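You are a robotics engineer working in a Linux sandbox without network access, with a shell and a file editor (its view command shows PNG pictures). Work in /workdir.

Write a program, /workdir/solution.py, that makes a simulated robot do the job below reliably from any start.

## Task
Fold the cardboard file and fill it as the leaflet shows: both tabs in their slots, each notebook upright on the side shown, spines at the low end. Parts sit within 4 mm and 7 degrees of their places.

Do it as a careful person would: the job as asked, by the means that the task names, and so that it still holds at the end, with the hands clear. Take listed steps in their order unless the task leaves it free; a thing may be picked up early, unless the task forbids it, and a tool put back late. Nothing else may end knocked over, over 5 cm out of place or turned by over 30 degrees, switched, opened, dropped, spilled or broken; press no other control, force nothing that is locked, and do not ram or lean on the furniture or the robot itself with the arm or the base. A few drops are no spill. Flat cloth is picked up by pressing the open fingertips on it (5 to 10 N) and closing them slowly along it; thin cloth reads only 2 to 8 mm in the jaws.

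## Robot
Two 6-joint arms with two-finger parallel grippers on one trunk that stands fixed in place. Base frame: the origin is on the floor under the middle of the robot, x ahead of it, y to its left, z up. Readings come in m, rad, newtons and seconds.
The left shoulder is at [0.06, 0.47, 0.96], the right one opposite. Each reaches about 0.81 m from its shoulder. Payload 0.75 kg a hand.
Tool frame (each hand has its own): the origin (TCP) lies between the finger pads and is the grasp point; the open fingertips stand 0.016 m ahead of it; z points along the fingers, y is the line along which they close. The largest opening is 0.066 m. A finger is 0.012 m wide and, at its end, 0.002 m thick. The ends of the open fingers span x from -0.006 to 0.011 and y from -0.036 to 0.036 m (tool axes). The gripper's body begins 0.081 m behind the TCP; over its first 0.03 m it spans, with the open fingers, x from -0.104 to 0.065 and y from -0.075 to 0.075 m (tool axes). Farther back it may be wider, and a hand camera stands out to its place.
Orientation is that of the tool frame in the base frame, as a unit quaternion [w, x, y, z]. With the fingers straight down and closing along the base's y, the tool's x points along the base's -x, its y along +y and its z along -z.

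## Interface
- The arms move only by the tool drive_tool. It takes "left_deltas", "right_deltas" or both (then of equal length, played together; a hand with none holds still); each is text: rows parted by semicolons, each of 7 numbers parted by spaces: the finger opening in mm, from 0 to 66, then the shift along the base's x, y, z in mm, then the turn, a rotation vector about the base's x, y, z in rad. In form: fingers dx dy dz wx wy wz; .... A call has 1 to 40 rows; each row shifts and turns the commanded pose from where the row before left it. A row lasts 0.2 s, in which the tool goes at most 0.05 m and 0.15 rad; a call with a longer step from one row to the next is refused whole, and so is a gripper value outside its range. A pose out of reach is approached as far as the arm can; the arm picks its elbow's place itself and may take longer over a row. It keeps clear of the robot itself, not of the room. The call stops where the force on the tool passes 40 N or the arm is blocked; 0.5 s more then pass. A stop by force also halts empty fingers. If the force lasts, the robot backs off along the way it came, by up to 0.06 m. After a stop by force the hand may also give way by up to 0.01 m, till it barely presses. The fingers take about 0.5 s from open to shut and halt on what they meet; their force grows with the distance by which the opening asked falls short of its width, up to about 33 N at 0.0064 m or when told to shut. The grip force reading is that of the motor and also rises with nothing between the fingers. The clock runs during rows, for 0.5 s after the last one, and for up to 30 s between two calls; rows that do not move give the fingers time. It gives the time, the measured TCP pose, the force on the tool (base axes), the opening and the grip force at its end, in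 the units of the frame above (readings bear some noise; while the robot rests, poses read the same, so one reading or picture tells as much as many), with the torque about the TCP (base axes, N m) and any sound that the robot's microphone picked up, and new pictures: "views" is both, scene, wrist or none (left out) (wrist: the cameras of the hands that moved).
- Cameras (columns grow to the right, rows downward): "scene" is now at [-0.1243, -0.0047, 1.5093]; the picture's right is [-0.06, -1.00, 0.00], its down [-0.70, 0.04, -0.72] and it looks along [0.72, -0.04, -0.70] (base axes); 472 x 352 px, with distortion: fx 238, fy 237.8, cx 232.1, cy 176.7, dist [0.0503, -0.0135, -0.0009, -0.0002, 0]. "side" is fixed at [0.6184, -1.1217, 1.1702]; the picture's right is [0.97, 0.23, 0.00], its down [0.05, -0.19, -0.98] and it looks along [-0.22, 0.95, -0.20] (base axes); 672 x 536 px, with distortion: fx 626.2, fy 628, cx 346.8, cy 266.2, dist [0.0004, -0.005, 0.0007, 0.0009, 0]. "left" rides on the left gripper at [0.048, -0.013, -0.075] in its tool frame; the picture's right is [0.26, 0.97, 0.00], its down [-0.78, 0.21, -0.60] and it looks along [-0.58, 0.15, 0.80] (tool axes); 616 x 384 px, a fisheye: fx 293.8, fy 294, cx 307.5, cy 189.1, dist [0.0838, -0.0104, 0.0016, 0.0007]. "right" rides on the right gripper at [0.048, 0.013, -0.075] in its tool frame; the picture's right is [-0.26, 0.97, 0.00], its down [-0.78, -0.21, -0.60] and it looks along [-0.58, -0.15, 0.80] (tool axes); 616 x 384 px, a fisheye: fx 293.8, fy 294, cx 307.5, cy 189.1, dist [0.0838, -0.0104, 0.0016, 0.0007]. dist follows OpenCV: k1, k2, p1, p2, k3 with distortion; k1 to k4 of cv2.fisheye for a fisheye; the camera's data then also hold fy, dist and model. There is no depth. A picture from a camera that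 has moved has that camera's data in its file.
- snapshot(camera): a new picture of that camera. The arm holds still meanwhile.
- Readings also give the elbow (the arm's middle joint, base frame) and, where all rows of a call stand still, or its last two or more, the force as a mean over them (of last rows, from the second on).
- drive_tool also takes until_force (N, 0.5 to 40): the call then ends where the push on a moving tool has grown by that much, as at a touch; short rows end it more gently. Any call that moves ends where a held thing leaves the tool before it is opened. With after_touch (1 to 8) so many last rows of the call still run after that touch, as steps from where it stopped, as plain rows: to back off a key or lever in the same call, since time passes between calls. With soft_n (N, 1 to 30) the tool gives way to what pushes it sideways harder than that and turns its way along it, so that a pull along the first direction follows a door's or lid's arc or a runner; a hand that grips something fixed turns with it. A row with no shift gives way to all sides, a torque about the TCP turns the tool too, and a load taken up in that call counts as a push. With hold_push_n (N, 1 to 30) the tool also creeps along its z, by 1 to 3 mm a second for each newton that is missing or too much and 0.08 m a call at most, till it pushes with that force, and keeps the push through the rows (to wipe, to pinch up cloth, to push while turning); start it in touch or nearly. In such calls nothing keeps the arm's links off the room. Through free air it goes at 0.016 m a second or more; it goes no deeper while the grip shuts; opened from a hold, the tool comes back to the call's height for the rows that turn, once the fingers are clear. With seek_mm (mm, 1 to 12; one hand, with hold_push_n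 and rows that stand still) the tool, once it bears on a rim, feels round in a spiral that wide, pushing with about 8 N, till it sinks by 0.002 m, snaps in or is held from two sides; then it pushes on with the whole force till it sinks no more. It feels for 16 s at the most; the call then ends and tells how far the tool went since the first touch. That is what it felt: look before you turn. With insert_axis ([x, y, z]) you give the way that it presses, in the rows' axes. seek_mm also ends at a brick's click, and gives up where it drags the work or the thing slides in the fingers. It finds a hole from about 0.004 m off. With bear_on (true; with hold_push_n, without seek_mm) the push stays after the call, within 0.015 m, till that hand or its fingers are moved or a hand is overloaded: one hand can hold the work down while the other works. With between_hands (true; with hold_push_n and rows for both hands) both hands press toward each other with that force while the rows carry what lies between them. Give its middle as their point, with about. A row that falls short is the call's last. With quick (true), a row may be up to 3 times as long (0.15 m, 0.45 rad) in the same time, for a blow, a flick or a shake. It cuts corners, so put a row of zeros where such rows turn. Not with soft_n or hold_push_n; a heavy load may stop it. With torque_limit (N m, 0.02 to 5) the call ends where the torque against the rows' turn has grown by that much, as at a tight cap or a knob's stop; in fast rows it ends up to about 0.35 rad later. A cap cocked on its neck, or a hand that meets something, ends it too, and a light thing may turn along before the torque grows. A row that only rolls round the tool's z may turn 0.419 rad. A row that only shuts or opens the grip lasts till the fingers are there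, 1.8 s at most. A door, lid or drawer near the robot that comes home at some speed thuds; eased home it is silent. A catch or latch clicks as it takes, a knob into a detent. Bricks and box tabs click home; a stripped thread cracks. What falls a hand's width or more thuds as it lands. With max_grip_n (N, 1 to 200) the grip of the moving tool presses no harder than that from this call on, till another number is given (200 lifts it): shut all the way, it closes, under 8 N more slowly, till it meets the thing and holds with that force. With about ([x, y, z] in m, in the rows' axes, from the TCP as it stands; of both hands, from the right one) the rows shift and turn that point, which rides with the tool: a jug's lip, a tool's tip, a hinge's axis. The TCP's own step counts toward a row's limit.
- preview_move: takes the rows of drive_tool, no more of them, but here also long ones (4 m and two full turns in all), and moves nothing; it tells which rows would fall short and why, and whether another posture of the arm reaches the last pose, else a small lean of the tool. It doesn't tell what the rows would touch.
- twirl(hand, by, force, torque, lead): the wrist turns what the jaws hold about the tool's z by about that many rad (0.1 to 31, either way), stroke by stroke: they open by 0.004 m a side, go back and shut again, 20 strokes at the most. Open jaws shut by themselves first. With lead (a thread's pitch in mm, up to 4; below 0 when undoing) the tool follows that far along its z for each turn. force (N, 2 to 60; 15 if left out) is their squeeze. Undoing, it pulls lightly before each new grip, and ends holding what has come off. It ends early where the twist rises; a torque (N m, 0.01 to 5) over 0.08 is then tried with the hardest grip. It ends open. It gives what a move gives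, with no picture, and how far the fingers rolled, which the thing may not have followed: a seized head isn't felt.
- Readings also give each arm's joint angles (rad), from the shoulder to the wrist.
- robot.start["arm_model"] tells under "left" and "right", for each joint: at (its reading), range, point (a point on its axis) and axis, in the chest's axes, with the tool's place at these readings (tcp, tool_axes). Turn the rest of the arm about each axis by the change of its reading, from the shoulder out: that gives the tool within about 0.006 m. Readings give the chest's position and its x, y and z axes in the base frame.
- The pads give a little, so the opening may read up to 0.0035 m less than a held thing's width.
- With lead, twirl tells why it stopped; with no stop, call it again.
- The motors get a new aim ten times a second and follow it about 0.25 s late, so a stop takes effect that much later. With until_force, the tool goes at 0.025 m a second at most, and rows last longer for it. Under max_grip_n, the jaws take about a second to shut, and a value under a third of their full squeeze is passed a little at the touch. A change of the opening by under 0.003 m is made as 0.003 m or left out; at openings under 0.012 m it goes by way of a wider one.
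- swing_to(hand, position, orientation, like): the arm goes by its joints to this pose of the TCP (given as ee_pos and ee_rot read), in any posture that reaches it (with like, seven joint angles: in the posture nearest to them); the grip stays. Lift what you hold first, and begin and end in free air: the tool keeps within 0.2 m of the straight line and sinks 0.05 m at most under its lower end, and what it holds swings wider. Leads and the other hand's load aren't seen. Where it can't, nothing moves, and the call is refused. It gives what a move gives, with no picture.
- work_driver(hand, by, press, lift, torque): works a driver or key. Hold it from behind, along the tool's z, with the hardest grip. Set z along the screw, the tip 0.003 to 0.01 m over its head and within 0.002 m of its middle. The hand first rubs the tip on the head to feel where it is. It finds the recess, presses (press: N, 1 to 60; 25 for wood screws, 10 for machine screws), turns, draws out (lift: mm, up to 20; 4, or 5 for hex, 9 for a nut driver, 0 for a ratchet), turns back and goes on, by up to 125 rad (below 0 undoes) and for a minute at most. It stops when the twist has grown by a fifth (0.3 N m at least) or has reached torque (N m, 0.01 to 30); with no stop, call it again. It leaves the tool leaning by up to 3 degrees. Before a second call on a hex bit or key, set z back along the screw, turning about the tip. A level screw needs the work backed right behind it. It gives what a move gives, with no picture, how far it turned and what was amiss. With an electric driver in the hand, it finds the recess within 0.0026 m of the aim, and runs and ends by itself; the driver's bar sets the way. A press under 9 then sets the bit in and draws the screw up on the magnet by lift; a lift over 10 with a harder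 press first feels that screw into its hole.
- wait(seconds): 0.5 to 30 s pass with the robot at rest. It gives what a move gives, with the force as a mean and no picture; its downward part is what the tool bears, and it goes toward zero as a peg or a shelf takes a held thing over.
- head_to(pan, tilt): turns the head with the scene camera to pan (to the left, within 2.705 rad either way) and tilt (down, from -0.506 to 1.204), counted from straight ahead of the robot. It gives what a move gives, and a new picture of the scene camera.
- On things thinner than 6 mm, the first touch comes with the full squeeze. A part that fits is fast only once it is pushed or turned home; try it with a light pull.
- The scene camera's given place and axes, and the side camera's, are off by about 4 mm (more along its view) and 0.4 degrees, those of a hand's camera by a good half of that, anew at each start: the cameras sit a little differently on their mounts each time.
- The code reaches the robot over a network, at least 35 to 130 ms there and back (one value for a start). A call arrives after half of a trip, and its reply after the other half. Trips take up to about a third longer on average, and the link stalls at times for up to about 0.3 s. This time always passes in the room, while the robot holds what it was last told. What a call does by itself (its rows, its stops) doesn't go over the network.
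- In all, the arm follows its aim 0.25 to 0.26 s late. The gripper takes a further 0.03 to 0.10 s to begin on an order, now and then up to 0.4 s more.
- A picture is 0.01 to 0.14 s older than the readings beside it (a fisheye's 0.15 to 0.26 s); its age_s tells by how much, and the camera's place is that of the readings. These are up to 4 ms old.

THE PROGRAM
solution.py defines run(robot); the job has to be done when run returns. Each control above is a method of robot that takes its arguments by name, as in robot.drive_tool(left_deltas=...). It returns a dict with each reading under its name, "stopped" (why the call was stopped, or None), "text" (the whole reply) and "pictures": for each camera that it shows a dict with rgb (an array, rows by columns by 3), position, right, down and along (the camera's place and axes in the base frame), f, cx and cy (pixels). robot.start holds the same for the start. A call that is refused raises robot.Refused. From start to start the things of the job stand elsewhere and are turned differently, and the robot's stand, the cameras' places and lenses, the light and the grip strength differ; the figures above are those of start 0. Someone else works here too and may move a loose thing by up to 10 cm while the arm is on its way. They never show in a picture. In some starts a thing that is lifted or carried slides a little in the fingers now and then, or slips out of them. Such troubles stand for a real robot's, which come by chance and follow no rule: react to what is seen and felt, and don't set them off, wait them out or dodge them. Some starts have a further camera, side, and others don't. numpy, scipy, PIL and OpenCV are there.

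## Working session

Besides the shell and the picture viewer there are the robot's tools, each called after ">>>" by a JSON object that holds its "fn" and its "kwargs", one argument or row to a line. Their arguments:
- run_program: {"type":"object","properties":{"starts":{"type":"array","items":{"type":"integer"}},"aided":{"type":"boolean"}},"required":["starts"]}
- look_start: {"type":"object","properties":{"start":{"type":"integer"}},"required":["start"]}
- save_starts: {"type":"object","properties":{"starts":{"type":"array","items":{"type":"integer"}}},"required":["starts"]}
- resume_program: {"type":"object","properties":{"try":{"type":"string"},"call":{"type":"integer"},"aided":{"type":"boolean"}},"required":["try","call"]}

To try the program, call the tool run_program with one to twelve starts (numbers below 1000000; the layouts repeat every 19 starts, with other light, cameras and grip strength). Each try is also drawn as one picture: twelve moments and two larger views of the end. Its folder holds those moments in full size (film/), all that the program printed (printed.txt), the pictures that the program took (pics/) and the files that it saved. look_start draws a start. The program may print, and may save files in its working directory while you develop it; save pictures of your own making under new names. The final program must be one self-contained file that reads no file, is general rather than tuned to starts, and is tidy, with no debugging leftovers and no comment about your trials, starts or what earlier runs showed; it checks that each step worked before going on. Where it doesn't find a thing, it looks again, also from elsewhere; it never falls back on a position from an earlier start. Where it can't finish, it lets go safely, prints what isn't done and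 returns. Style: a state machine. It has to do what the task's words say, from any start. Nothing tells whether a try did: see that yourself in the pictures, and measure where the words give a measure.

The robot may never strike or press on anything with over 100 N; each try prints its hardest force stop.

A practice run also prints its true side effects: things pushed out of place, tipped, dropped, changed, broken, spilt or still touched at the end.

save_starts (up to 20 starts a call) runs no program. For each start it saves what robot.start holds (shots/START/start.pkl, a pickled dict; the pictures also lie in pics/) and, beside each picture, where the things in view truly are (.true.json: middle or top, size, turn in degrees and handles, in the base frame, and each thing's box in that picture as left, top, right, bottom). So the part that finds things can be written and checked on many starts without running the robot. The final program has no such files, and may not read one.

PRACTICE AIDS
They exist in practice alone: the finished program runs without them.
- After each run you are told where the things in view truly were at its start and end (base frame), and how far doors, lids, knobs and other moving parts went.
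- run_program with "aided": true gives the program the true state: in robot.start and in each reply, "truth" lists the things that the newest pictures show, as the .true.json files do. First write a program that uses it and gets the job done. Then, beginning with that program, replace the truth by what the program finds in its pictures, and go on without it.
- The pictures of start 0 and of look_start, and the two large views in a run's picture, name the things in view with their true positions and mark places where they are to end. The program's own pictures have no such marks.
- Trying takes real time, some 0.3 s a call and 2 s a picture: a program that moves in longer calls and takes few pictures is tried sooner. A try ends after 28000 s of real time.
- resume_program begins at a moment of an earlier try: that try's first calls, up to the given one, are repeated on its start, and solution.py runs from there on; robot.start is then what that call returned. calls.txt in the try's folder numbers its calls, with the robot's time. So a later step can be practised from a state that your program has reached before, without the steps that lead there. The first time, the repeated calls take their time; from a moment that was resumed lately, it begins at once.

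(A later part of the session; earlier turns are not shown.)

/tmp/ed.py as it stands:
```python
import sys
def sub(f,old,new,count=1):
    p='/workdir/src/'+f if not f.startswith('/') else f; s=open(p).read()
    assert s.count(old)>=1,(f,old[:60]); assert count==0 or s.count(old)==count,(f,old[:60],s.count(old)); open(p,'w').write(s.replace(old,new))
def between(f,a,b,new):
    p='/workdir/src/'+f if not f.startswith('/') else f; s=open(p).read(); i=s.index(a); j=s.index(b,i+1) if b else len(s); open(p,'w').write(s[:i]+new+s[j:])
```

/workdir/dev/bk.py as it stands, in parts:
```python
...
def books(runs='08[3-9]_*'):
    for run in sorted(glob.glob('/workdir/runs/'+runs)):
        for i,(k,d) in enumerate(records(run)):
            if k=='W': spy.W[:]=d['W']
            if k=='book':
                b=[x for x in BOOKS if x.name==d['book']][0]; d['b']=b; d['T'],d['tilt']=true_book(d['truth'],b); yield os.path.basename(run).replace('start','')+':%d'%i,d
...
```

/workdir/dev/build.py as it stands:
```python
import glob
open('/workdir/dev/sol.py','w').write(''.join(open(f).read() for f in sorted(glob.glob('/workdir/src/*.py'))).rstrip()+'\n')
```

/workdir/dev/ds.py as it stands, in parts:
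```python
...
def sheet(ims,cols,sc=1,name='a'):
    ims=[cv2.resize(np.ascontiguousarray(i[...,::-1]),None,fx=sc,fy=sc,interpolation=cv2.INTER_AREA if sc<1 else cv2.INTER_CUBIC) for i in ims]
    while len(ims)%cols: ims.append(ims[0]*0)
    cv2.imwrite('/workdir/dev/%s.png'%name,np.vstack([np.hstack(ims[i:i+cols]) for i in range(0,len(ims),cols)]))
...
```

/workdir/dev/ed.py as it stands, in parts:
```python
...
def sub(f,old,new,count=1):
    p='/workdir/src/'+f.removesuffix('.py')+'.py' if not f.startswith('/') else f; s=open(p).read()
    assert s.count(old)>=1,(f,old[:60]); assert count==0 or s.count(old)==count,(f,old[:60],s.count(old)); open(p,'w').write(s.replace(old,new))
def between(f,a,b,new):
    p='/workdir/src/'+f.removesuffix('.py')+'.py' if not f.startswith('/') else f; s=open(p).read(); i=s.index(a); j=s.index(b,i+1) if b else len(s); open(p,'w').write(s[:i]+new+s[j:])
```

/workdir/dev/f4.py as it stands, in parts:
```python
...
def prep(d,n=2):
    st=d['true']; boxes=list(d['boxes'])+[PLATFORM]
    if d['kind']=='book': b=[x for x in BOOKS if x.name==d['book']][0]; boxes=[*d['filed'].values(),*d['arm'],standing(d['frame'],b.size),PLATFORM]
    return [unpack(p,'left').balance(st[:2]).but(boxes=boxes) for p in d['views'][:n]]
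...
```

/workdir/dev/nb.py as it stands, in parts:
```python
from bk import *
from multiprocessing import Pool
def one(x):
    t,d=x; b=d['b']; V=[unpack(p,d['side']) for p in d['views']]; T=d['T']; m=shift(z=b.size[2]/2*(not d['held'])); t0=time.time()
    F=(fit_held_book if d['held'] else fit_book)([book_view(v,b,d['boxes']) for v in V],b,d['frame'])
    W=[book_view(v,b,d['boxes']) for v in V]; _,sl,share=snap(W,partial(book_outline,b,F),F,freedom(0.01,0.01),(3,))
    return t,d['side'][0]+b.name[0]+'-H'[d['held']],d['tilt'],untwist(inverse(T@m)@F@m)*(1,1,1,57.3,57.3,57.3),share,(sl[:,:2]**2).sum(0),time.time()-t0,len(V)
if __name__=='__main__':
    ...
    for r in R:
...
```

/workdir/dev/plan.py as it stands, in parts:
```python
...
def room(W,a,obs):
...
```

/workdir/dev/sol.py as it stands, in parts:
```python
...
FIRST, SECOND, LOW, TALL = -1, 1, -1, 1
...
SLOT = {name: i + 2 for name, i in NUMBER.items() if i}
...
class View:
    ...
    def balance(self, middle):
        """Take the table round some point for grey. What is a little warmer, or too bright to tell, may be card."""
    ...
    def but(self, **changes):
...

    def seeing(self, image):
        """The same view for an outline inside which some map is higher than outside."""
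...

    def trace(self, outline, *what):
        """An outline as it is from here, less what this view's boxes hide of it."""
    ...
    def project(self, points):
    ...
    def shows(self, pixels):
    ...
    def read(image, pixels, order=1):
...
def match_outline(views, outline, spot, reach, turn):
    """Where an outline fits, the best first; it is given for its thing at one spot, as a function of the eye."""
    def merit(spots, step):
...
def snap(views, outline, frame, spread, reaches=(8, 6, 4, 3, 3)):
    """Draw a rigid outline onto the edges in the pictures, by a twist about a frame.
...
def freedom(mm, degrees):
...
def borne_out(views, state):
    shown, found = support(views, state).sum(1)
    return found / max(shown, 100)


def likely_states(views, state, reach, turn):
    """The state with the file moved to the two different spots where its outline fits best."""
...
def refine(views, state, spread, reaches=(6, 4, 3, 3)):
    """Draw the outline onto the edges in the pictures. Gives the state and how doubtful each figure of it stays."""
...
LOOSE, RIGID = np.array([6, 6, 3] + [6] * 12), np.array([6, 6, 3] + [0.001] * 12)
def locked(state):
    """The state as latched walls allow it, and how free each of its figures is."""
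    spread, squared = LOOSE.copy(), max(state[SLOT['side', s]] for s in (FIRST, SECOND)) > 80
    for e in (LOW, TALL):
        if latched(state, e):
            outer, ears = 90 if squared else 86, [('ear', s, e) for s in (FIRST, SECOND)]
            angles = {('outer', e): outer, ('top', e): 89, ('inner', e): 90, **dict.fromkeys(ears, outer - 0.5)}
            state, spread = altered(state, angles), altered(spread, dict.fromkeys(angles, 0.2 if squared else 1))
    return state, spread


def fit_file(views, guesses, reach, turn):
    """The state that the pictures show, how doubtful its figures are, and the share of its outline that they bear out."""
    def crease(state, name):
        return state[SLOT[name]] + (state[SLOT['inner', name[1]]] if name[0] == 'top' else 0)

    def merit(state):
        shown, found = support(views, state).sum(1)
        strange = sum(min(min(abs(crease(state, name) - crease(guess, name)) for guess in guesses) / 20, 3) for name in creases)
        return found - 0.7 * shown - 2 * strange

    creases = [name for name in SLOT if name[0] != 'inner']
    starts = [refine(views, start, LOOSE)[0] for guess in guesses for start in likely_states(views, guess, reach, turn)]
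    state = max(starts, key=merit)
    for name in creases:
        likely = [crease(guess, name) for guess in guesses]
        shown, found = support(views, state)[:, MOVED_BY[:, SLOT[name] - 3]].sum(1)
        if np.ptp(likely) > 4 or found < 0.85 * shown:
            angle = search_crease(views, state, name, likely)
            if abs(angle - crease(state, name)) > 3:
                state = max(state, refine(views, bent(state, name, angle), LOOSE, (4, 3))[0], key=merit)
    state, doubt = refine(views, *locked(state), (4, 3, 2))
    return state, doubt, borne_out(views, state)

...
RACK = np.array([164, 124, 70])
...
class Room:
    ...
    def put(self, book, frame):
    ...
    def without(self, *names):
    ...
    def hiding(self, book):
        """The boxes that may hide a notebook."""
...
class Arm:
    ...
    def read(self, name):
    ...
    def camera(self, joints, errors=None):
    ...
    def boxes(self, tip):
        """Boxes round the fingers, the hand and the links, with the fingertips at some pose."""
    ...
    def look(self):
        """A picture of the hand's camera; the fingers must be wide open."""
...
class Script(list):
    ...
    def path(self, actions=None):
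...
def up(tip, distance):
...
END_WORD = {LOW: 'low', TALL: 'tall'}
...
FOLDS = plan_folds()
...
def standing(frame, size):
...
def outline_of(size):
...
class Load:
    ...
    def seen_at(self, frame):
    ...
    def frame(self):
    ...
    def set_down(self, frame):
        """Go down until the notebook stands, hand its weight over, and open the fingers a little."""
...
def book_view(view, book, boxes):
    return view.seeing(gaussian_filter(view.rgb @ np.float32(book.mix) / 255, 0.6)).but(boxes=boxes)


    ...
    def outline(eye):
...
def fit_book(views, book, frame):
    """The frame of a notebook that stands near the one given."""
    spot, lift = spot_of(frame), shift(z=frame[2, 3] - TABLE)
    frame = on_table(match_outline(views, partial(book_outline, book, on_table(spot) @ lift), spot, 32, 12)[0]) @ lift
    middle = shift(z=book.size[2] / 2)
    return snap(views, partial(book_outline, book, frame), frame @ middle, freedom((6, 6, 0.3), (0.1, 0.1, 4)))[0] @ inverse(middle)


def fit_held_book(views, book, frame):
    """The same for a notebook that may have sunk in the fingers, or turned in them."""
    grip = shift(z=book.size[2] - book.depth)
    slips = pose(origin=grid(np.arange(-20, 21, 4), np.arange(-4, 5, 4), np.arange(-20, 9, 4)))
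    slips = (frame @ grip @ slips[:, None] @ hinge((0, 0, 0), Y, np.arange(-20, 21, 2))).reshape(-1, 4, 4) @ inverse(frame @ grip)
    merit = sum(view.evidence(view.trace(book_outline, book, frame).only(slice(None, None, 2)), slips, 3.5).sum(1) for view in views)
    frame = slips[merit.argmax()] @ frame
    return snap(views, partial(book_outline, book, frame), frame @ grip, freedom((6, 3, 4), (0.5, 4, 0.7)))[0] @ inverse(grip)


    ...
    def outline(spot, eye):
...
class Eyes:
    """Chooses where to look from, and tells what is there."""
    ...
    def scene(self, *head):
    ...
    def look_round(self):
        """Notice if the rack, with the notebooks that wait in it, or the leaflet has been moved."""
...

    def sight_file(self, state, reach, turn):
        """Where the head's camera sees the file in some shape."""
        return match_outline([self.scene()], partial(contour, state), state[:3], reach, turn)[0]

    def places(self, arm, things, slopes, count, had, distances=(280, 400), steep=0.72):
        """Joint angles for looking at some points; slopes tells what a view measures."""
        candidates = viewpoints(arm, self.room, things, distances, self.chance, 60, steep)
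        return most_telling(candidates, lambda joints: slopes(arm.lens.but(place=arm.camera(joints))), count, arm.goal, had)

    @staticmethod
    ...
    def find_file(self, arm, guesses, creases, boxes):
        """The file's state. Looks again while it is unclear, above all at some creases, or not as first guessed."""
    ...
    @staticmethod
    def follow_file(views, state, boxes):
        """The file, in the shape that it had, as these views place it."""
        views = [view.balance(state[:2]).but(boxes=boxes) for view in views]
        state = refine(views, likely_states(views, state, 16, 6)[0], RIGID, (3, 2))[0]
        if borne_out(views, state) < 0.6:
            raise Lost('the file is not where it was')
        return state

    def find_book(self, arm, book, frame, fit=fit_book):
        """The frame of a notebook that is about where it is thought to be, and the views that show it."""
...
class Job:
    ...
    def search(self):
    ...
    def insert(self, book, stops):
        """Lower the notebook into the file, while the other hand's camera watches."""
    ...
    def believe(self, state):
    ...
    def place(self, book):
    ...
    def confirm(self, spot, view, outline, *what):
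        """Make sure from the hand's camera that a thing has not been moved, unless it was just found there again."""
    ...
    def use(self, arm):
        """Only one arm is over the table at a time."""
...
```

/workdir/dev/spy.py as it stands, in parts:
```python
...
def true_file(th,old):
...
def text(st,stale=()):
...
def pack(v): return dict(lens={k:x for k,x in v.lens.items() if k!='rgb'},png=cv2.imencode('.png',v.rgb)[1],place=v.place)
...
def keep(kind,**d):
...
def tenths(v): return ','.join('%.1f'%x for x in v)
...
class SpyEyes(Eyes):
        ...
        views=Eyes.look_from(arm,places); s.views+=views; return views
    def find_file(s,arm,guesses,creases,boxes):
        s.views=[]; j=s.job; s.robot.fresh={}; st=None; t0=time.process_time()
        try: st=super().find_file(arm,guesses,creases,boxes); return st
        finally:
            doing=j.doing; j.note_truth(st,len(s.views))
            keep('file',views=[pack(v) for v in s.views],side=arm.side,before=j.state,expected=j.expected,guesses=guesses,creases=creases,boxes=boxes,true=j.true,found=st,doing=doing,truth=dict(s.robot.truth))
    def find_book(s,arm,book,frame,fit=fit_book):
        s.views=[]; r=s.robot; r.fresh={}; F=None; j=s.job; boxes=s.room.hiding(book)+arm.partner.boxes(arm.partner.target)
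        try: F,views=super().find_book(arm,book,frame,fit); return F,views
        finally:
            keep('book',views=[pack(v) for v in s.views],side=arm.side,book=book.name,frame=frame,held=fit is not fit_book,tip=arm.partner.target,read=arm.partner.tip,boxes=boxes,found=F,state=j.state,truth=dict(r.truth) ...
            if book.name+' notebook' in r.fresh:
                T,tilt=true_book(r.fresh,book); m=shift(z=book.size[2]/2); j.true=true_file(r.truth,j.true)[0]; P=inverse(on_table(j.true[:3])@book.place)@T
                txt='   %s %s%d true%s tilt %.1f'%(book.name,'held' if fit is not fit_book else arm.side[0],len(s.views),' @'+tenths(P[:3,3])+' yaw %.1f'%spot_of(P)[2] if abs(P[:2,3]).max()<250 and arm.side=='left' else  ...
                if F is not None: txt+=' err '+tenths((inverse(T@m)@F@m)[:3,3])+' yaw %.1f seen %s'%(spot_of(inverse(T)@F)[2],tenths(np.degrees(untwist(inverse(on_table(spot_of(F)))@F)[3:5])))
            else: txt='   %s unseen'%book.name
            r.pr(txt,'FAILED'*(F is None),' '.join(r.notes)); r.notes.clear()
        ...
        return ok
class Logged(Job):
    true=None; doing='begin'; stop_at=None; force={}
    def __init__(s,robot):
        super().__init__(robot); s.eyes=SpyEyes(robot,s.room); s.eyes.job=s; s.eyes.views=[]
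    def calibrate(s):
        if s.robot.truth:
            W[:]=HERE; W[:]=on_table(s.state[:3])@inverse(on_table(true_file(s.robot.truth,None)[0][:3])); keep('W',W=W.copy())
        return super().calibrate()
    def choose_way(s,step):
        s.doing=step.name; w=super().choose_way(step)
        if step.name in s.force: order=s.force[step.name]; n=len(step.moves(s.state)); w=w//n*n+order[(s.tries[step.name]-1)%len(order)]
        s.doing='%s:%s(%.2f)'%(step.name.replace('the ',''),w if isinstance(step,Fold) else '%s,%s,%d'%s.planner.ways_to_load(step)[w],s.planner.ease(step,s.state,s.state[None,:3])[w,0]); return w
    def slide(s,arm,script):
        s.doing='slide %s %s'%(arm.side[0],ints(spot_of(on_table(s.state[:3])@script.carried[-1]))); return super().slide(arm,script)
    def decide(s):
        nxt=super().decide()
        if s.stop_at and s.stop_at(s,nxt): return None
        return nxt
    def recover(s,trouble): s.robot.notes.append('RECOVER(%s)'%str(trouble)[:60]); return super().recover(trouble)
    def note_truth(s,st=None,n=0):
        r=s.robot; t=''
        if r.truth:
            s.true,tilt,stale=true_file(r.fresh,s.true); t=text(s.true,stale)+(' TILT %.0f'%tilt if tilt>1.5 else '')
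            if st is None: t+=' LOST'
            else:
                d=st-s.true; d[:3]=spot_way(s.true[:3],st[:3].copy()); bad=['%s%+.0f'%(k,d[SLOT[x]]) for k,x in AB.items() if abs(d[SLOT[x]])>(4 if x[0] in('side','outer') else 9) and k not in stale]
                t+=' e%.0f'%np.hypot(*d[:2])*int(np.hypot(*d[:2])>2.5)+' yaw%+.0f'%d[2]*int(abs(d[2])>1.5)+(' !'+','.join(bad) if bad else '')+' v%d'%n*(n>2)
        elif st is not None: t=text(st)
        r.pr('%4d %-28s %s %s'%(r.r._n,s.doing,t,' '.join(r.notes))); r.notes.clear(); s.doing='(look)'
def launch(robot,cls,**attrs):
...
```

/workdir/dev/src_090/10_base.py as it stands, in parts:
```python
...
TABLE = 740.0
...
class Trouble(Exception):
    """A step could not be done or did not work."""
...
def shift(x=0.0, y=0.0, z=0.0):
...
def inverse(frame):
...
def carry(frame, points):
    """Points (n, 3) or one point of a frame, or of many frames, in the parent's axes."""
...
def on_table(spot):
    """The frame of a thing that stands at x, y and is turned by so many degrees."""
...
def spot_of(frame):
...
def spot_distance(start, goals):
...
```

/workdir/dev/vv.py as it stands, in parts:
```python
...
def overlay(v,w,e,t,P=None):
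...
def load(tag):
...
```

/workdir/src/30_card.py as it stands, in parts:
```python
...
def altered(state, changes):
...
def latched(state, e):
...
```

```bash
cd /workdir; cut -c1-200 runs/083_start213/out.txt; cut -c1-200 runs/086_start213/out.txt; grep -l 'slip' runs/*/out.txt | wc -l;  grep -h 'slip' runs/0[7-9]*/out.txt | cut -c1-40 | sed 's/^ *[0-9]* //; s/:.*//' | sort | uniq -c
```

```text
virtual [480. -20. -10.] 1.3029896446570866
  43 begin 
   orange r2 true tilt 0.0 err -1.8,3.1,-3.7 yaw -0.4 seen 1.2,0.9  
   orange held2 true @0.1,6.2,155.5 yaw 0.1 tilt 1.0 err 1.0,-2.0,-3.5 yaw -0.8 seen -0.6,0.4  
   orange held2 true @-2.2,7.8,137.5 yaw 1.1 tilt 1.0 err -0.4,-1.6,-1.6 yaw -0.2 seen -0.4,-0.9  
   orange l2 true @0.1,0.1,-0.5 yaw 0.1 tilt 0.0 err 0.3,-3.4,-1.6 yaw -1.1 seen -1.2,0.9  
   orange l2 true @0.2,5.2,-0.5 yaw 1.1 tilt 0.0 err -0.5,-5.6,-4.3 yaw -0.5 seen -0.6,1.0  
 100 orange:((75,-16),(0,152),0)(0.43) 
   orange l2 true @0.2,5.2,-0.5 yaw 1.1 tilt 0.0 err -0.1,-2.7,0.9 yaw -0.1 seen -1.2,-0.2  
   green r2 true tilt 0.0 err -0.6,2.4,-2.7 yaw -0.6 seen 0.8,0.4  
   green held4 true @-184.1,13.9,148.0 yaw 0.1 tilt 1.0 FAILED 
 154 green:((60,3),(185,148),70)(0.32) RECOVER(the green notebook is not where it should be)
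   orange l2 true @0.2,5.2,-0.5 yaw 1.1 tilt 0.0 err -0.0,-3.9,0.5 yaw -0.3 seen -1.9,0.2  
   green r2 true tilt 2.0 err 0.4,2.6,-3.7 yaw 0.3 seen 0.1,-1.6  
 179 green:((60,3),(185,148),0)(0.32) slip RECOVER(the green notebook slipped from the fingers)
   orange l2 true @0.2,5.2,-0.5 yaw 1.1 tilt 0.0 err 1.6,-4.1,0.3 yaw 0.1 seen -1.8,-1.0  
   green r2 true tilt 2.0 err 0.6,1.9,-4.7 yaw 0.3 seen 0.1,-1.9  
   green held2 true @-185.8,11.6,150.0 yaw 0.1 tilt 1.0 err -6.8,-2.8,-2.5 yaw -2.6 seen -1.1,7.3  
   green held4 true @7.0,1.3,115.0 yaw 2.1 tilt 6.0 FAILED 
 243 green:((72,0),(185,148),0)(0.41) RECOVER(the green notebook is not where it should be)
   orange l2 true @-0.6,4.1,-0.5 yaw 2.1 tilt 0.0 err 0.7,-2.2,1.6 yaw -0.4 seen -1.5,-0.2  
   green r2 true tilt 2.0 err 0.0,2.7,-4.0 yaw -0.7 seen 0.1,-1.9  
   green held2 true @-162.4,11.7,149.0 yaw 0.1 tilt 14.0 err -0.5,-1.7,-3.4 yaw 0.5 seen -0.3,-14.1  
END green:((72,0),(185,148),70)(0.36) STOP the force on the tool passed its limit at 40 N STOP the force on the tool passed its limit at 40 N STOP the force on the tool passed its limit at 40 N STOP t
   green r2 true tilt 0.0 err 7.9,12.9,-4.7 yaw 0.6 seen 0.8,0.6  
lift True 0.7060902286669096
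r0 427.3888751215825
r 520 tau2 10.3 down: -12 up: -42/1 -57/0 -61/-10 -61/-25 -58/-44 True
r 570 tau2 11.6 down: -12 up: -45/3 -60/2 -63/-9 -73/-14 -68/-34 True
r 600 tau2 12.4 down: -10 up: -43/3 -57/2 -70/0 -68/-17 -74/-25 -73/-42 True
r 620 tau2 13.0 down: -45 up: -75/-1 -90/-0 -101/-4 -114/-6 -127/-8 -142/-8 False
END begin STOP the arm was blocked; the commanded pose is now the sim 105 real 141 cpu 30
37
      1 80/106/59 foot 77.5 7.0 dx 5 tilt 
      1 80/93/79 T 37/-1/-1 dx 24 tilt 0 t
      1 80/95/80 foot 81.2 6.3 dx 7 tilt 0
      1 81/98/76 foot 79.1 6.3 dx 7 tilt 0
      1 81/99/75 foot 77.8 6.2 dx 12 tilt 
      1 82/101/72 foot 76.8 6.2 dx 10 tilt
      1 82/84/95 T 77/87/92 dx -5 tilt 0 t
      1 82/84/95 T 84/91/89 dx -7 tilt 1 t
      1 83/82/97 T 69/140/33 dx 1 tilt 0 t
      1 83/82/97 T 76/122/51 dx 4 tilt 0 t
      1 83/82/97 T 84/93/80 dx 6 tilt 1 ti
      1 83/84/90 foot 84.7 6.2 dx 2 tilt 0
      1 83/84/95 T 82/84/96 dx -7 tilt 0 t
      1 83/84/95 T 85/158/4 dx -5 tilt 0 t
      1 83/84/95 T 85/159/4 dx -6 tilt 0 t
      1 84/83/96 T 67/131/43 dx 0 tilt 0 t
      1 84/83/96 T 84/78/100 dx -2 tilt 0 
      1 84/83/96 T 84/78/100 dx -4 tilt 0 
      1 84/84/95 T 66/138/36 dx -6 tilt 1 
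      1 84/84/95 T 75/113/61 dx 1 tilt 0 t
      1 84/84/95 T 84/157/5 dx -5 tilt 0 t
      1 84/88/92 T 85/156/6 dx -6 tilt 0 t
      1 84/88/92 T 85/158/4 dx -4 tilt 0 t
      1 84/88/92 T 86/156/6 dx -5 tilt 0 t
      1 85/84/95 T 83/99/73 dx -30 tilt 0 
      1 85/84/95 T 84/84/96 dx -23 tilt 0 
      1 87/84/95 foot 89.8 4.7 dx 5 tilt 0
      1 88/78/103 T 37/-1/-1 dx 21 tilt 0 
      1 88/78/103 foot 91.2 5.3 dx -4 tilt
      1 89/72/108 foot 91.1 5.8 dx 2 tilt 
      1 89/83/98 foot 91.1 4.5 dx 1 tilt 0
      1 90/85/96 foot 91.0 4.3 dx 0 tilt 0
      1 crease second low ear
      9 curl low wall
      5 fold first side
      8 fold second side
      1 green
     32 latch low wall
      6 latch tall wall
      2 raise first side
      2 raise second side
```

```bash
cd /workdir; cat > dev/edit.py <<'E'
from ed import *
sub('68_survey',"""    return view.seeing(gaussian_filter(view.rgb @ np.float32(book.mix) / 255, 0.6)).but(boxes=boxes)
""","""    \"\"\"A view in which the notebook's cover stands out, also where the sun bleaches it.\"\"\"
    cover = view.rgb @ np.float32(book.mix) / 255
    cover += np.maximum(view.rgb.max(2) / 255 - 0.7, 0) * np.clip(6 * cover + 0.3, 0, 1)
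    return view.seeing(gaussian_filter(cover, 0.6)).but(boxes=boxes)
""")
between('68_survey',"    spot, lift = spot_of(frame), shift","\n\ndef fit_held_book","""    spot, lift, middle = spot_of(frame), shift(z=frame[2, 3] - TABLE), shift(z=book.size[2] / 2)
    matched = match_outline(views, partial(book_outline, book, on_table(spot) @ lift), spot, 32, 12)[0]
    fits = [snap(views, partial(book_outline, book, start), start @ middle, freedom((6, 6, 0.3), (0.1, 0.1, 4)))
            for start in on_table(np.array([spot, matched])) @ lift]
    return max(fits, key=lambda fit: len(fit[1]))[0] @ inverse(middle)
""")
sub('45_fit',"return found / max(shown, 100)","return found / max(shown, 70 * len(views))")
sub('45_fit',"""    return state, spread


def fit_file""","""    if latched(state, LOW) and latched(state, TALL):
        upright = {('side', s): 90.5 for s in (FIRST, SECOND) if state[SLOT['side', s]] > 88}
        state, spread = altered(state, upright), altered(spread, dict.fromkeys(upright, 0.2))
    return state, spread


def fit_file""")
sub('45_fit',"""    starts = [refine(views, start, LOOSE)[0] for guess in guesses for start in likely_states(views, guess, reach, turn)]
    state = max(starts, key=merit)
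""","""    starts = [guesses[0], *[start for guess in guesses for start in likely_states(views, guess, reach, turn)]]
    state = max([refine(views, start, LOOSE)[0] for start in starts], key=merit)
""")
between('75_eyes',"    def sight_file","    def places","""    def sight_file(self, state, reach, turn):
        \"\"\"Where the head's camera sees the file in some shape.\"\"\"
        view = self.scene().but(boxes=self.room.without(*self.room.books).boxes)
        return match_outline([view], partial(contour, state), state[:3], reach, turn)[0]

    def in_the_way(self, arm):
        return [*self.room.boxes, *arm.partner.boxes(arm.partner.target)]

""")
E
sed -n 1,128p src/10_base.py | grep -n -A8 'def spot_distance\|def spot_way'; cat dev/ed.py; cat src/70_plan.py
```

```text
95:def spot_way(start, goals):
96-    way = goals - start
97-    way[..., 2] = (way[..., 2] + 180) % 360 - 180
98-    return way
99-
100-
101:def spot_distance(start, goals):
102-    return np.linalg.norm(spot_way(start, goals) * (1, 1, 2), axis=-1)
103-
104-
105-def grid(*ranges):
106-    return np.stack(np.meshgrid(*ranges, indexing='ij'), -1).reshape(-1, len(ranges))
107-
108-
109-def blend(a, b, t):
import sys
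def sub(f,old,new,count=1):
    p='/workdir/src/'+f.removesuffix('.py')+'.py' if not f.startswith('/') else f; s=open(p).read()
    assert s.count(old)>=1,(f,old[:60]); assert count==0 or s.count(old)==count,(f,old[:60],s.count(old)); open(p,'w').write(s.replace(old,new))
def between(f,a,b,new):
    p='/workdir/src/'+f.removesuffix('.py')+'.py' if not f.startswith('/') else f; s=open(p).read(); i=s.index(a); j=s.index(b,i+1) if b else len(s); open(p,'w').write(s[:i]+new+s[j:])

# ---------------------------------------------------------------- planning

SPOTS = grid(np.arange(260, 620, 20), np.arange(-140, 480, 20), np.arange(-180, 180, 10))
EASY, BARELY = 0.22, 0.08


class Planner:
    """Tells how easily a step is done with the file at some spot, and where to take the file if it is not."""

    def __init__(self, room, left, right):
        self.room, self.left, self.right = room, left, right

    def ways(self, fold, state):
        """The left arm works; where the file has to be held, the arms may also change parts."""
        scripts = fold.moves(state)
        return [(self.left, script) for script in scripts] + [(self.right, script) for script in scripts if script.holds]

    def script_ease(self, arm, script, shape, spots):
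        ease = script.margins(arm, spots).max((0, 1))
        if len(script.carried) > 1:
            swept = carry(np.array(script.carried[1:]), shape).reshape(-1, 3)
            fair = np.flatnonzero(ease > 0)
            ease[fair[self.room.clearance(carry(on_table(spots[fair]), swept)).min(1) < 6]] = 0
        if script.holds:
            fair = ease > 0
            ease[fair] = np.minimum(ease[fair], script.hold_margins(arm, spots[fair]).max(0))
        return ease

    def carry_margins(self, book, grip, routes):
        """How easily the right arm takes a notebook along some routes: by flip, wrist posture and route."""
        hold, room = book_hold(book, *grip), self.room.without(*[other.name for other in (*filed_before(book), book)])
        own = box_distance(carry(hold @ np.array([HERE, FLIP]), BODY[:, :3]), *standing(HERE, book.size)) - BODY[:, 3]
        tips = np.concatenate([routes[:, :1] @ hover(hold), routes @ hold], 1)
        strong = 0.5 * self.right.reach.spare_torque(tips[:, 4:], book.weight).min(1)
        margins = np.minimum(self.right.reach.margins(tips, room, straightest=0.05), strong)
        return np.minimum(margins, 0.35 + 0.03 * own.min(1)[:, None, None])

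    def ways_to_load(self, book):
        """Each grip with each gate, and with the shortest way out that suits it."""
        outs = self.room.books[book.name] @ WAYS_OUT
        gaps = self.room.without('rack', *self.room.books).clearance(carry(outs[:, 2:4], outline_of(book.size))).min((1, 2))
        worth = np.array([self.carry_margins(book, grip, outs).max((0, 1)) for grip in book.grips])
        worth = np.minimum(worth, 0.3) - 0.02 * np.arange(len(outs)) - (gaps < min(12, gaps[0]))
        return [(grip, gate, way) for grip, way in zip(book.grips, worth.argmax(1)) for gate in book.gates]

    def book_margins(self, book, way, spots):
        grip, gate, out = way
        files, frame = on_table(spots), self.room.books[book.name]
        if self.carry_margins(book, grip, frame @ WAYS_OUT[out, None]).max() < 0:
            return np.zeros((2, 2, len(spots)))
        routes = book_route(book, frame, files @ book.place, gate, out)
        outlines = carry(routes[:, :12], outline_of(book.size))
        clear = self.room.without(*[other.name for other in (*filed_before(book), book)]).clearance(outlines[:, 5:]).min((1, 2)) > 12
        for box in FILE_BOXES + [standing(other.place, other.size) for other in filed_before(book)]:
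            gaps = box_distance(carry(inverse(files)[:, None], outlines), *box).min(-1)
            clear &= (gaps[:, 2:].min(1) > np.minimum(12, gaps[:, 0] - 2)) & ((gaps[:, 0] > 0) | (out == 0))
        return self.carry_margins(book, grip, routes) * clear

    def ease(self, step, state, spots):
        """The ease of each way to do a step, at each spot."""
        if isinstance(step, Book):
            return np.array([self.book_margins(step, way, spots).max((0, 1)) for way in self.ways_to_load(step)])
        shape = shape_of(state)
        return np.array([self.script_ease(*way, shape, spots) for way in self.ways(step, state)])

    def best_ease(self, step, state, spots):
        """The ease of the best way at each spot; the file stays at one spot for both notebooks."""
        ease = np.full(len(spots), 0.4)
        for part in BOOKS if isinstance(step, Book) else [step]:
            fair = ease > 0
            ways = self.ease(part, state, spots[fair])
            ease[fair] = np.minimum(ease[fair], (np.minimum(ways, 0.4) - 0.003 * np.arange(len(ways))[:, None]).max(0))
        return ease

    def rank_spots(self, steps, state, spots):
        """A merit for each spot: it must suit the first step, and is the better the more of the next it suits."""
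        merit, left = np.zeros(len(spots)), np.arange(len(spots))
        for i, step in enumerate(steps):
            ease = self.best_ease(step, state, spots[left])
            merit[left] += np.where(ease > BARELY / 2, ease + (ease > EASY), 0) * 0.5 ** i
            left = left[ease > BARELY / 2]
            left = left[np.argsort(-merit[left])[:1500]]
            if not len(left):
                break
            if isinstance(step, Fold):
                state = altered(state, step.result)
        return merit

    def slide(self, state, spot):
        """The arm and the script that take the file to a spot, or None. It may turn early or late on the way."""
        here, shape = on_table(state[:3]), shape_of(state)
        gap = min(4, self.room.clearance(carry(here, shape)).min() - 1)
        for powers in ((1, 1, 1), (0.5, 0.5, 2), (2, 2, 0.5)):
            route = state[:3] + spot_way(state[:3], spot) * np.linspace(0, 1, 8)[:, None] ** powers
            if self.room.holds(shape, route[1:], gap).all():
                scripts = ways_to_slide(state, inverse(here) @ on_table(route))
                for arm in (self.left, self.right):
                    for script in scripts:
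                        if script.margins(arm, state[None, :3]).max() > 0.17:
                            return arm, script
        return None

    def relocation(self, steps, state):
        """The best slide that makes the next steps easier, or else one that leads toward it; None to stay."""
        spots = np.vstack([state[:3], SPOTS[self.room.holds(shape_of(state), SPOTS)]])
        merit = self.rank_spots(steps, state, spots)
        worth = merit - 2e-4 * spot_distance(spots, state[:3])
        better = np.flatnonzero(worth > worth[0] + 0.04)
        better = better[np.argsort(-worth[better])]
        if not len(better):
            return None
        nearer = np.argsort(spot_distance(spots, spots[better[0]]))
        nearer = nearer[:np.flatnonzero(nearer == 0)[0]]
        for i in (*better[:20], *better[20:620:6], *nearer[:1200:8]):
            found = self.slide(state, spots[i])
            if found:
                return found
        return None
```

```bash
cd /workdir; python3 - <<'E'
s=open('dev/edit.py').read()
s=s[:s.index("between('75_eyes',\"    def sight_file\"")]
s+='''
between('75_eyes',"    def sight_file","    def places","""    def sight_file(self, state, reach, turn):
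        \\"\\"\\"Where the head's camera sees the file in some shape, the rack aside.\\"\\"\\"
        view = self.scene()
        rack = view.project(carry(on_table(self.room.rack), outline_of(RACK)))
        cv2.fillConvexPoly(view.usable, cv2.convexHull(np.int32(rack)), 0)
        return match_outline([view], partial(contour, state), state[:3], reach, turn)[0]

    def in_the_way(self, arm, boxes=()):
        return [*boxes, *self.room.things.values(), *arm.partner.boxes(arm.partner.target)]

""")
sub('75_eyes',"return self.places(arm, np.vstack([points[::7], stressed]), slopes, count, had)","return self.places(arm, np.vstack([points[::7], stressed]), slopes, count, had, steep=0.55 if self.room.reserved else 0.72)")
sub('75_eyes',"def find_file(self, arm, guesses, creases, boxes):","def find_file(self, arm, guesses, creases, boxes=()):")
sub('75_eyes',"expected, aim, places, views = guesses[0], guesses[0], [], []","expected, aim, places, views, boxes = guesses[0], guesses[0], [], [], self.in_the_way(arm, boxes)")
sub('75_eyes',"        if share < 0.75:\\n","        if share < (0.68 if spot_distance(state[:3], expected[:3]) < 8 else 0.75):\\n")
between('75_eyes',"    @staticmethod\\n    def still_there","    def find_book","""    @staticmethod
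    def still_there(view, outline, frame):
        \\"\\"\\"Whether a view shows the outline of a thing about where it was.\\"\\"\\"
        fitting = snap([view], outline, frame, freedom((4, 4, 1), (0.1, 0.1, 1.5)), (9, 6, 4, 3))[1]
        return len(fitting) >= 0.4 * view.shows(view.project(view.trace(outline).points)).sum()

""")
sub('75_eyes',"if share > 0.65 and weight > (15 if len(views) < 4 else 5):","if (share > 0.65 and weight > 15) or (len(views) == 4 and share > 0.5 and weight > 5):")
between('80_job',"    def search(self):","    def decide","""    def search(self):
        self.use(None)
        sighted = np.r_[self.eyes.sight_file(self.expected, 320, 180), self.expected[3:]]
        self.room.file_states = [self.state, self.expected, sighted]
        return partial(self.inspect, sighted)

    def inspect(self, sighted=None):
        expected = self.expected if sighted is None else sighted
        guesses = [expected, np.r_[expected[:3], self.state[3:]], self.state]
        guesses += [altered(expected, fold.result) for e in (LOW, TALL) if latched(expected, e) and e not in self.clicked
                    for fold in FOLDS if fold.name == f'curl the {END_WORD[e]} wall']
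        guesses = [guess for i, guess in enumerate(guesses) if all(abs(guess - other).max() > 3 for other in guesses[:i])]
        coming = [fold for fold in FOLDS if not fold.done(expected)][:1]
        creases = {name for name, slot in SLOT.items() if abs(expected - self.state)[slot] > 8}
        creases |= {name for fold in coming for name in list(fold.result)[:1]}
        self.believe(self.eyes.find_file(self.use(self.left), guesses, creases))
        for name, book in self.filed.items():
            self.room.put(book, self.eyes.find_book(self.left, book, self.room.books[name]))
        self.eyes.look_round()
        return self.decide

""")
sub('75_eyes',"return found, views","return found")
sub('75_eyes',"where it is thought to be, and the views that show it.","where it is thought to be.")
sub('80_job',"self.room.books[book.name])[0]","self.room.books[book.name])")
sub('80_job',"self.confirm(spot_of(frame), book_view(arm.look(), book, self.room.hiding(book)), book_outline, book, frame)","self.confirm(book_view(arm.look(), book, self.room.hiding(book)), partial(book_outline, book, frame), frame)")
sub('80_job',"        self.confirm(self.state[:3], arm.look(), contour, self.state)\\n","""        view = arm.look().balance(self.state[:2]).but(boxes=self.eyes.in_the_way(arm))
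        self.confirm(view, partial(contour, self.state), on_table(self.state[:3]))
""")
between('80_job',"    def confirm","    def let_go","""    def confirm(self, view, outline, frame):
        \\"\\"\\"Make sure from the hand's camera that a thing has not been moved, unless it was just found there again.\\"\\"\\"
        doubted, self.doubted = self.doubted, None
        if (doubted is None or spot_distance(doubted, spot_of(frame)) > 5) and not self.eyes.still_there(view, outline, frame):
            self.expected, self.doubted = self.state, spot_of(frame)
            raise Trouble('what the hand came for does not look as it did')

    def watch(self, frame, fit):
        \\"\\"\\"Measure the notebook at the hand, and the file, with the other hand's camera.\\"\\"\\"
        load, self.watcher = self.load, self.load.arm.partner
        load.seen_at(self.eyes.find_book(self.watcher, load.book, frame, fit))
        self.believe(self.eyes.find_file(self.watcher, [self.state], (), [standing(load.frame, load.book.size)]))

""")
sub('80_job',"""    def believe(self, state):
""","""    def believe(self, state):
        for name, book in self.filed.items():
            self.room.put(book, on_table(state[:3]) @ inverse(on_table(self.state[:3])) @ self.room.books[name])
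""")
sub('80_job',"return self.search if isinstance(trouble, Lost) else self.inspect","""self.lost = isinstance(trouble, Lost) and not self.lost
        return self.search if self.lost else self.inspect""")
sub('80_job',"self.calibrated = False","self.calibrated = self.lost = False")
sub('55_arm',"elif 'left the tool' in self.reply['text']:","elif 'left the tool' in self.reply['text'] and not self.load:")
sub('65_books',"""            self.set_down(frame)
        self.arm.load = 0""","""            self.set_down(frame)
        elif self.arm.load and len(self.trail) <= 12:
            height = self.trail[0][2, 3] - TABLE if len(self.trail) < 5 else 0
            room.put(self.book, up(on_table(spot_of(self.frame)), height))
        self.arm.load = 0""")
'''
open('dev/edit.py','w').write(s)
E
python3 dev/edit.py && python3 dev/build.py; grep -n 'class Lost' -A3 src/10_base.py
```

```text
24:class Lost(Trouble):
25-    """The file has to be searched for."""
26-
27-
```

```bash
cd /workdir; cat > dev/edit.py <<'E'
from ed import *
sub('65_books',"elif self.arm.load and len(self.trail) <= 12:","elif self.arm.load:")
sub('80_job',"""        for name, book in self.filed.items():
            self.room.put(book, self.eyes.find_book(self.left, book, self.room.books[name]))
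""","""        for book in self.filed.values():
            self.room.put(book, self.eyes.find_book(self.left, book, self.place(book)))
""")
S='/workdir/dev/spy.py'
sub(S,"def find_file(s,arm,guesses,creases,boxes):","def find_file(s,arm,guesses,creases,boxes=()):")
sub(S,"creases=creases,boxes=boxes,","creases=creases,boxes=s.in_the_way(arm,boxes),")
sub(S,"doing=j.doing; j.note_truth(st,len(s.views))","doing=j.doing; j.note_truth(st,len(s.views),bool(boxes))")
sub(S,"try: F,views=super().find_book(arm,book,frame,fit); return F,views","try: F=super().find_book(arm,book,frame,fit); return F")
between(S,"    def follow_file","class Logged","""    def still_there(s,view,outline,frame):
        ok=Eyes.still_there(view,outline,frame); j=s.job; what=outline.args
        keep('hover',view=pack(view),side=j.working.side,what=what if outline.func is contour else (what[0].name,what[1]),boxes=view.boxes,state=j.state,true=true_file(s.robot.truth,j.true)[0],truth=dict(s.robot.truth),doing=j.doing,ok=ok)
        if not ok: s.robot.notes.append('MOVED?')
        return ok
""")
sub(S,"def note_truth(s,st=None,n=0):","def note_truth(s,st=None,n=0,brief=False):")
sub(S,"""        elif st is not None: t=text(st)
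""","""            if st is not None and (brief or s.filed):
                e='(file err %s%s)'%(tenths(spot_of(inverse(on_table(s.true[:3]))@on_table(st[:3]))),' v%d'%n*(n>2)); t+=' '+e
                if brief: r.notes.append(e); return
        elif st is not None: t=text(st)
""")
E
python3 dev/edit.py && python3 dev/build.py; sed -i 's/list(d\[.boxes.\])+\[PLATFORM\]/list(d["boxes"])+[PLATFORM]/' dev/f4.py; python3 dev/f4.py | awk '/ f |med/' ; python3 dev/nb.py '088_*'; python3 -m pyflakes dev/sol.py
```

```text
230:62 f 0.3,-0.0,-0.3 q0.95 d0.3 n431
230:64 f 0.2,0.8,0.1 q0.98 d0.2 n416
230:66 f -0.4,0.3,-0.0 q0.97 d0.3 n367
230:69 f -0.7,-1.1,0.1 q0.95 d0.2 n501
230:72 f -0.5,0.3,-0.1 q0.97 d0.2 n464
230:75 f 0.3,0.3,0.1 q0.99 d0.3 n438
230:78 f -0.9,-1.5,1.0 q0.80 d0.2 n501
230:80 f -0.4,-0.3,0.1 q0.88 d0.2 n455
230:82 f 0.2,1.2,-0.3 q0.73 d0.3 n483
232:50 f -0.0,-0.2,0.2 q0.87 d0.3 n438
232:52 f -0.5,1.4,-0.5 q0.97 d0.2 n432
232:55 f -0.2,-0.2,0.7 q0.91 d0.3 n439
232:62 f 6.8,-0.5,-0.6 q0.79 d0.3 n337
232:66 f 0.1,-0.2,0.1 q0.90 d0.3 n346
232:71 f 0.2,-1.4,-0.2 q0.87 d0.3 n360
232:81 f -0.2,-0.0,0.1 q0.90 d0.3 n373
241:54 f 0.3,-0.4,-0.7 q0.99 d0.2 n435
241:56 f -0.1,0.7,0.5 q0.82 d0.3 n438
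241:57 f 0.6,3.4,-1.9 q0.00 d6.0 n0
241:58 f -0.9,1.0,0.9 q0.05 d5.2 n54
241:59 f -0.6,-0.6,-0.6 q0.73 d0.9 n142
241:60 f -0.2,-1.1,0.2 q0.97 d0.2 n468
241:62 f -0.1,-0.6,0.2 q0.97 d0.3 n414
241:64 f 0.1,-0.9,-0.0 q0.95 d0.3 n456
241:71 f 0.0,-0.4,-0.1 q0.99 d0.3 n404
241:78 f -0.1,-0.9,0.1 q0.95 d0.3 n382
f 24 med -0.1,-0.3,0.1 p90 0.7,1.3,0.7
b 18 med -0.4,-1.4,0.0 p90 0.6,1.8,0.5
lg- 7 med [ 0.2  0.3 -0.7 -0.   0.1 -0.1] p80 [0.9 0.5 0.8 0.  0.1 0.5]
lgH 6 med [ 0.2  0.4 -0.3 -0.   0.3 -0.3] p80 [1.2 1.5 0.5 0.5 0.5 0.3]
lo- 11 med [ 0.6 -0.1  0.1  0.   0.   0. ] p80 [1.  0.9 0.4 0.  0.1 0.5]
loH 6 med [ 0.4  0.9 -0.3 -0.1  0.5 -0.2] p80 [0.5 2.  1.2 0.2 0.7 0.6]
rg- 4 med [-0.3  0.1 -0.8  0.   0.   0.1] p80 [0.6 0.5 1.  0.1 0.  0.2]
ro- 11 med [-0.2  0.1 -0.  -0.   0.   0.1] p80 [2.  0.5 0.2 0.  0.  0.4]
time 1.3 share [50.  61.7 75.6 89.4]
088_241:61 ro- 0 [-0.5 -0.5  0.2 -0.  -0.  -0.4] 0.60 [ 77.8 285.2] 4
088_241:63 ro- 0 [-0.7 -0.  -0.  -0.  -0.  -0.2] 0.54 [ 89.2 256.7] 4
088_241:79 lo- 0 [-0.5 -0.3  0.2 -0.   0.   0.3] 0.50 [ 27.3 160.3] 3
python3.13: No module named pyflakes
```

```bash
cd /workdir; cat > dev/f7.py <<'E'
from vv import *
import f4
ims=[]
d=[d for d in f4.F if d['tag'].endswith(sys.argv[1])][0]; V=f4.prep(d); t=d['true']; g=locked(t)[0]
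s,doubt,q=fit_file(V,[g],24,9); print(q,s-t,borne_out(V,t),borne_out(V,refine(V,g,LOOSE)[0]),refine(V,g,LOOSE)[0]-t)
for st in (t,s):
    for v in V: ims.append(overlay(v,v,v.trace(contour,st),''))
sheet(ims,4)
E
python3 dev/f7.py 232:62
```

```text
0.794494017585442 [ 2.7  6.3 -0.6  0.8  0.5  0.5 -0.   0.5  0.5  0.3 -5.5  4.9  0.6  7.4 -7.6] 0.933696404928535 0.9610746878349227 [ 1.6  4.4  0.1  0.7  0.5  0.5  0.4  0.5  0.5  2.3 -6.5  4.8 -4.6  6.5 -7.5]
```

View /workdir/dev/a.png

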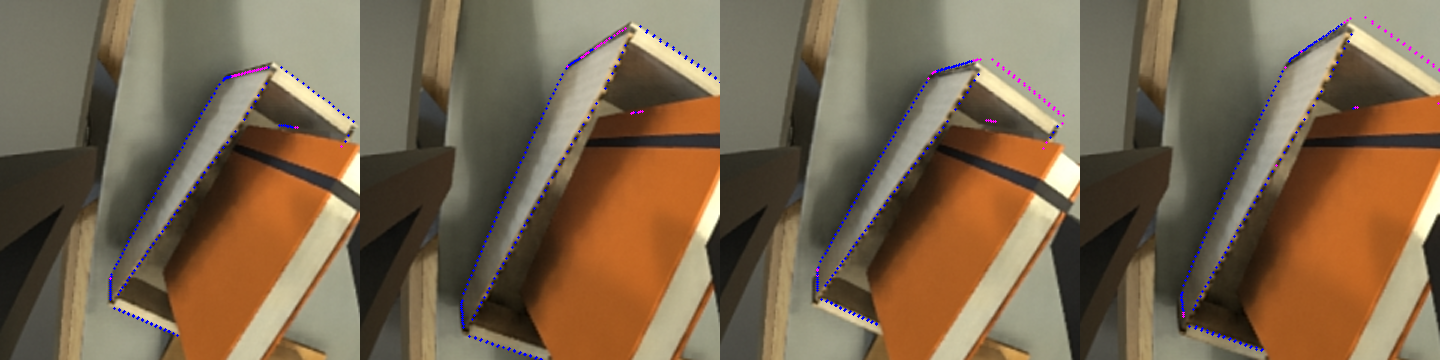

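```bash
cd /workdir; cat > dev/edit.py <<'E'
from ed import *
sub('45_fit',"""    starts = [guesses[0], *[start for guess in guesses for start in likely_states(views, guess, reach, turn)]]
    state = max([refine(views, start, LOOSE)[0] for start in starts], key=merit)
""","""    starts = [refine(views, start, LOOSE)[0] for guess in guesses for start in likely_states(views, guess, reach, turn)]
    state = max(starts, key=merit)
""")
sub('45_fit',"""    state, doubt = refine(views, *locked(state), (4, 3, 2))
""","""    state, spread = locked(state)
    fits = [refine(views, start, spread, (4, 3, 2)) for start in (state, likely_states(views, state, 8, 3)[0])]
    state, doubt = max(fits, key=lambda fit: merit(fit[0]))
""")
E
python3 dev/edit.py && python3 dev/build.py; python3 dev/f4.py | awk '/62 f|med/';  python3 dev/tf.py '088_*' 1 1;  python3 dev/tf.py '079_*' 3 1 | tail -22
```

```text
230:62 f 0.1,-1.0,-0.4 q0.88 d0.3 n431
232:62 f -0.1,-0.5,0.0 q0.91 d0.3 n337
241:62 f -0.1,-0.6,0.3 q0.97 d0.3 n414
f 24 med -0.1,-0.4,0.1 p90 0.7,1.5,0.7
b 18 med -0.4,-1.4,0.0 p90 0.7,1.9,0.6
110 bad 10 wide 4 time 4.3
['sid-1', 'ear-1-1', 'ear-11', 'sid1', 'ear1-1', 'ear11', 'out1', 'top1', 'inn1', 'out-1', 'top-1', 'inn-1']
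med [-0.1 -0.  -0.   0.   0.5  0.4 -0.1  0.3  0.5  0.2 -0.5  0.   0.4 -0.1  0. ]
p90 [1.  1.  0.3 1.1 2.4 3.7 1.6 2.9 4.4 0.9 1.6 0.  1.2 2.5 0. ]
q [ 3.6 54.2 83.6 96.4 99.9]
088_230:52 latch low wall:1(0.30) q 0.90/0.87 w0 ss:57/52(2.4)
088_232:62 orange:(30, 2),(0, 160 q 0.76/0.76 w0 fs:66/90(0.6)
088_232:71 green:(30, 5),(185, 15 q 0.04/0.73 w1 x:256/284(5.9) y:173/21(3.5) a:193/71(2.7)
088_232:81 green:(45, 5),(0, 212) q 0.76/0.73 w0 twt:80/180(4.0)
088_241:38 raise low wall:4(0.28) q 0.95/0.95 w0 sste:77/60(2.5)
088_241:42 curl low wall:0(0.44) q 0.96/0.96 w0 sste:74/60(2.4)
088_241:56 slide l 380,0,0 q 0.80/0.79 w0 lwt:57/179(3.8)
088_241:57 (look) q 0.46/0.00 w1 x:249/378(0.4) y:-213/103(0.5) a:-85/-55(0.2) fs:66/91(0.3)
088_241:58 (look) q 0.49/0.52 w1 x:212/378(0.4) y:-382/103(1.1) a:-89/-55(0.3)
088_241:78 green:(82, -5),(0, 212 q 0.84/0.83 w0 fs:86/91(0.4)
30 bad 2 wide 0 time 4.0
['sid-1', 'ear-1-1', 'ear-11', 'sid1', 'ear1-1', 'ear11', 'out1', 'top1', 'inn1', 'out-1', 'top-1', 'inn-1']
med [-0.5  0.1 -0.1 -0.2 -0.6 -0.1  0.  -0.2  0.6  0.2  0.4  0.  -0.5  1.3  0. ]
p90 [1.4 0.9 0.2 0.5 3.2 3.4 1.2 2.7 4.6 1.  2.2 0.  3.  3.  0. ]
q [ 86.4  88.   91.4  98.7 100. ]
079_17:21 fold second low ear:0( q 0.89/0.86 w0 ssle:22/63(4.3)
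079_17:39 fold first side:1(0.31 q 0.94/0.96 w0 fsle:13/61(2.6)
```

```bash
cd /workdir; cat > dev/edit.py <<'E'
from ed import *
sub('45_fit',"""    creases = [name for name in SLOT if name[0] != 'inner']
""","""    fast = [e for e in (LOW, TALL) if all(latched(guess, e) for guess in guesses)]
    creases = [name for name in SLOT if name[0] == 'side' or (name[0] != 'inner' and name[-1] not in fast)]
""")
E
python3 dev/edit.py && python3 dev/build.py; python3 dev/f4.py | awk '/62 f|56 f|med/'; cat > solution.py <<'E'
import sys
sys.path.insert(0,'/workdir/dev')
from spy import *
def run(robot):
    launch(robot,Logged,MOST_TROUBLES=8)
E
cp -r src dev/src_091
```

```text
230:62 f 0.1,-1.0,-0.4 q0.88 d0.3 n431
232:62 f -0.1,-0.5,0.0 q0.91 d0.3 n337
241:56 f -0.1,0.7,0.5 q0.82 d0.3 n438
241:62 f -0.1,-0.6,0.3 q0.97 d0.3 n414
f 24 med -0.1,-0.4,0.1 p90 0.7,1.5,0.7
b 18 med -0.4,-1.4,0.0 p90 0.7,1.9,0.6
```

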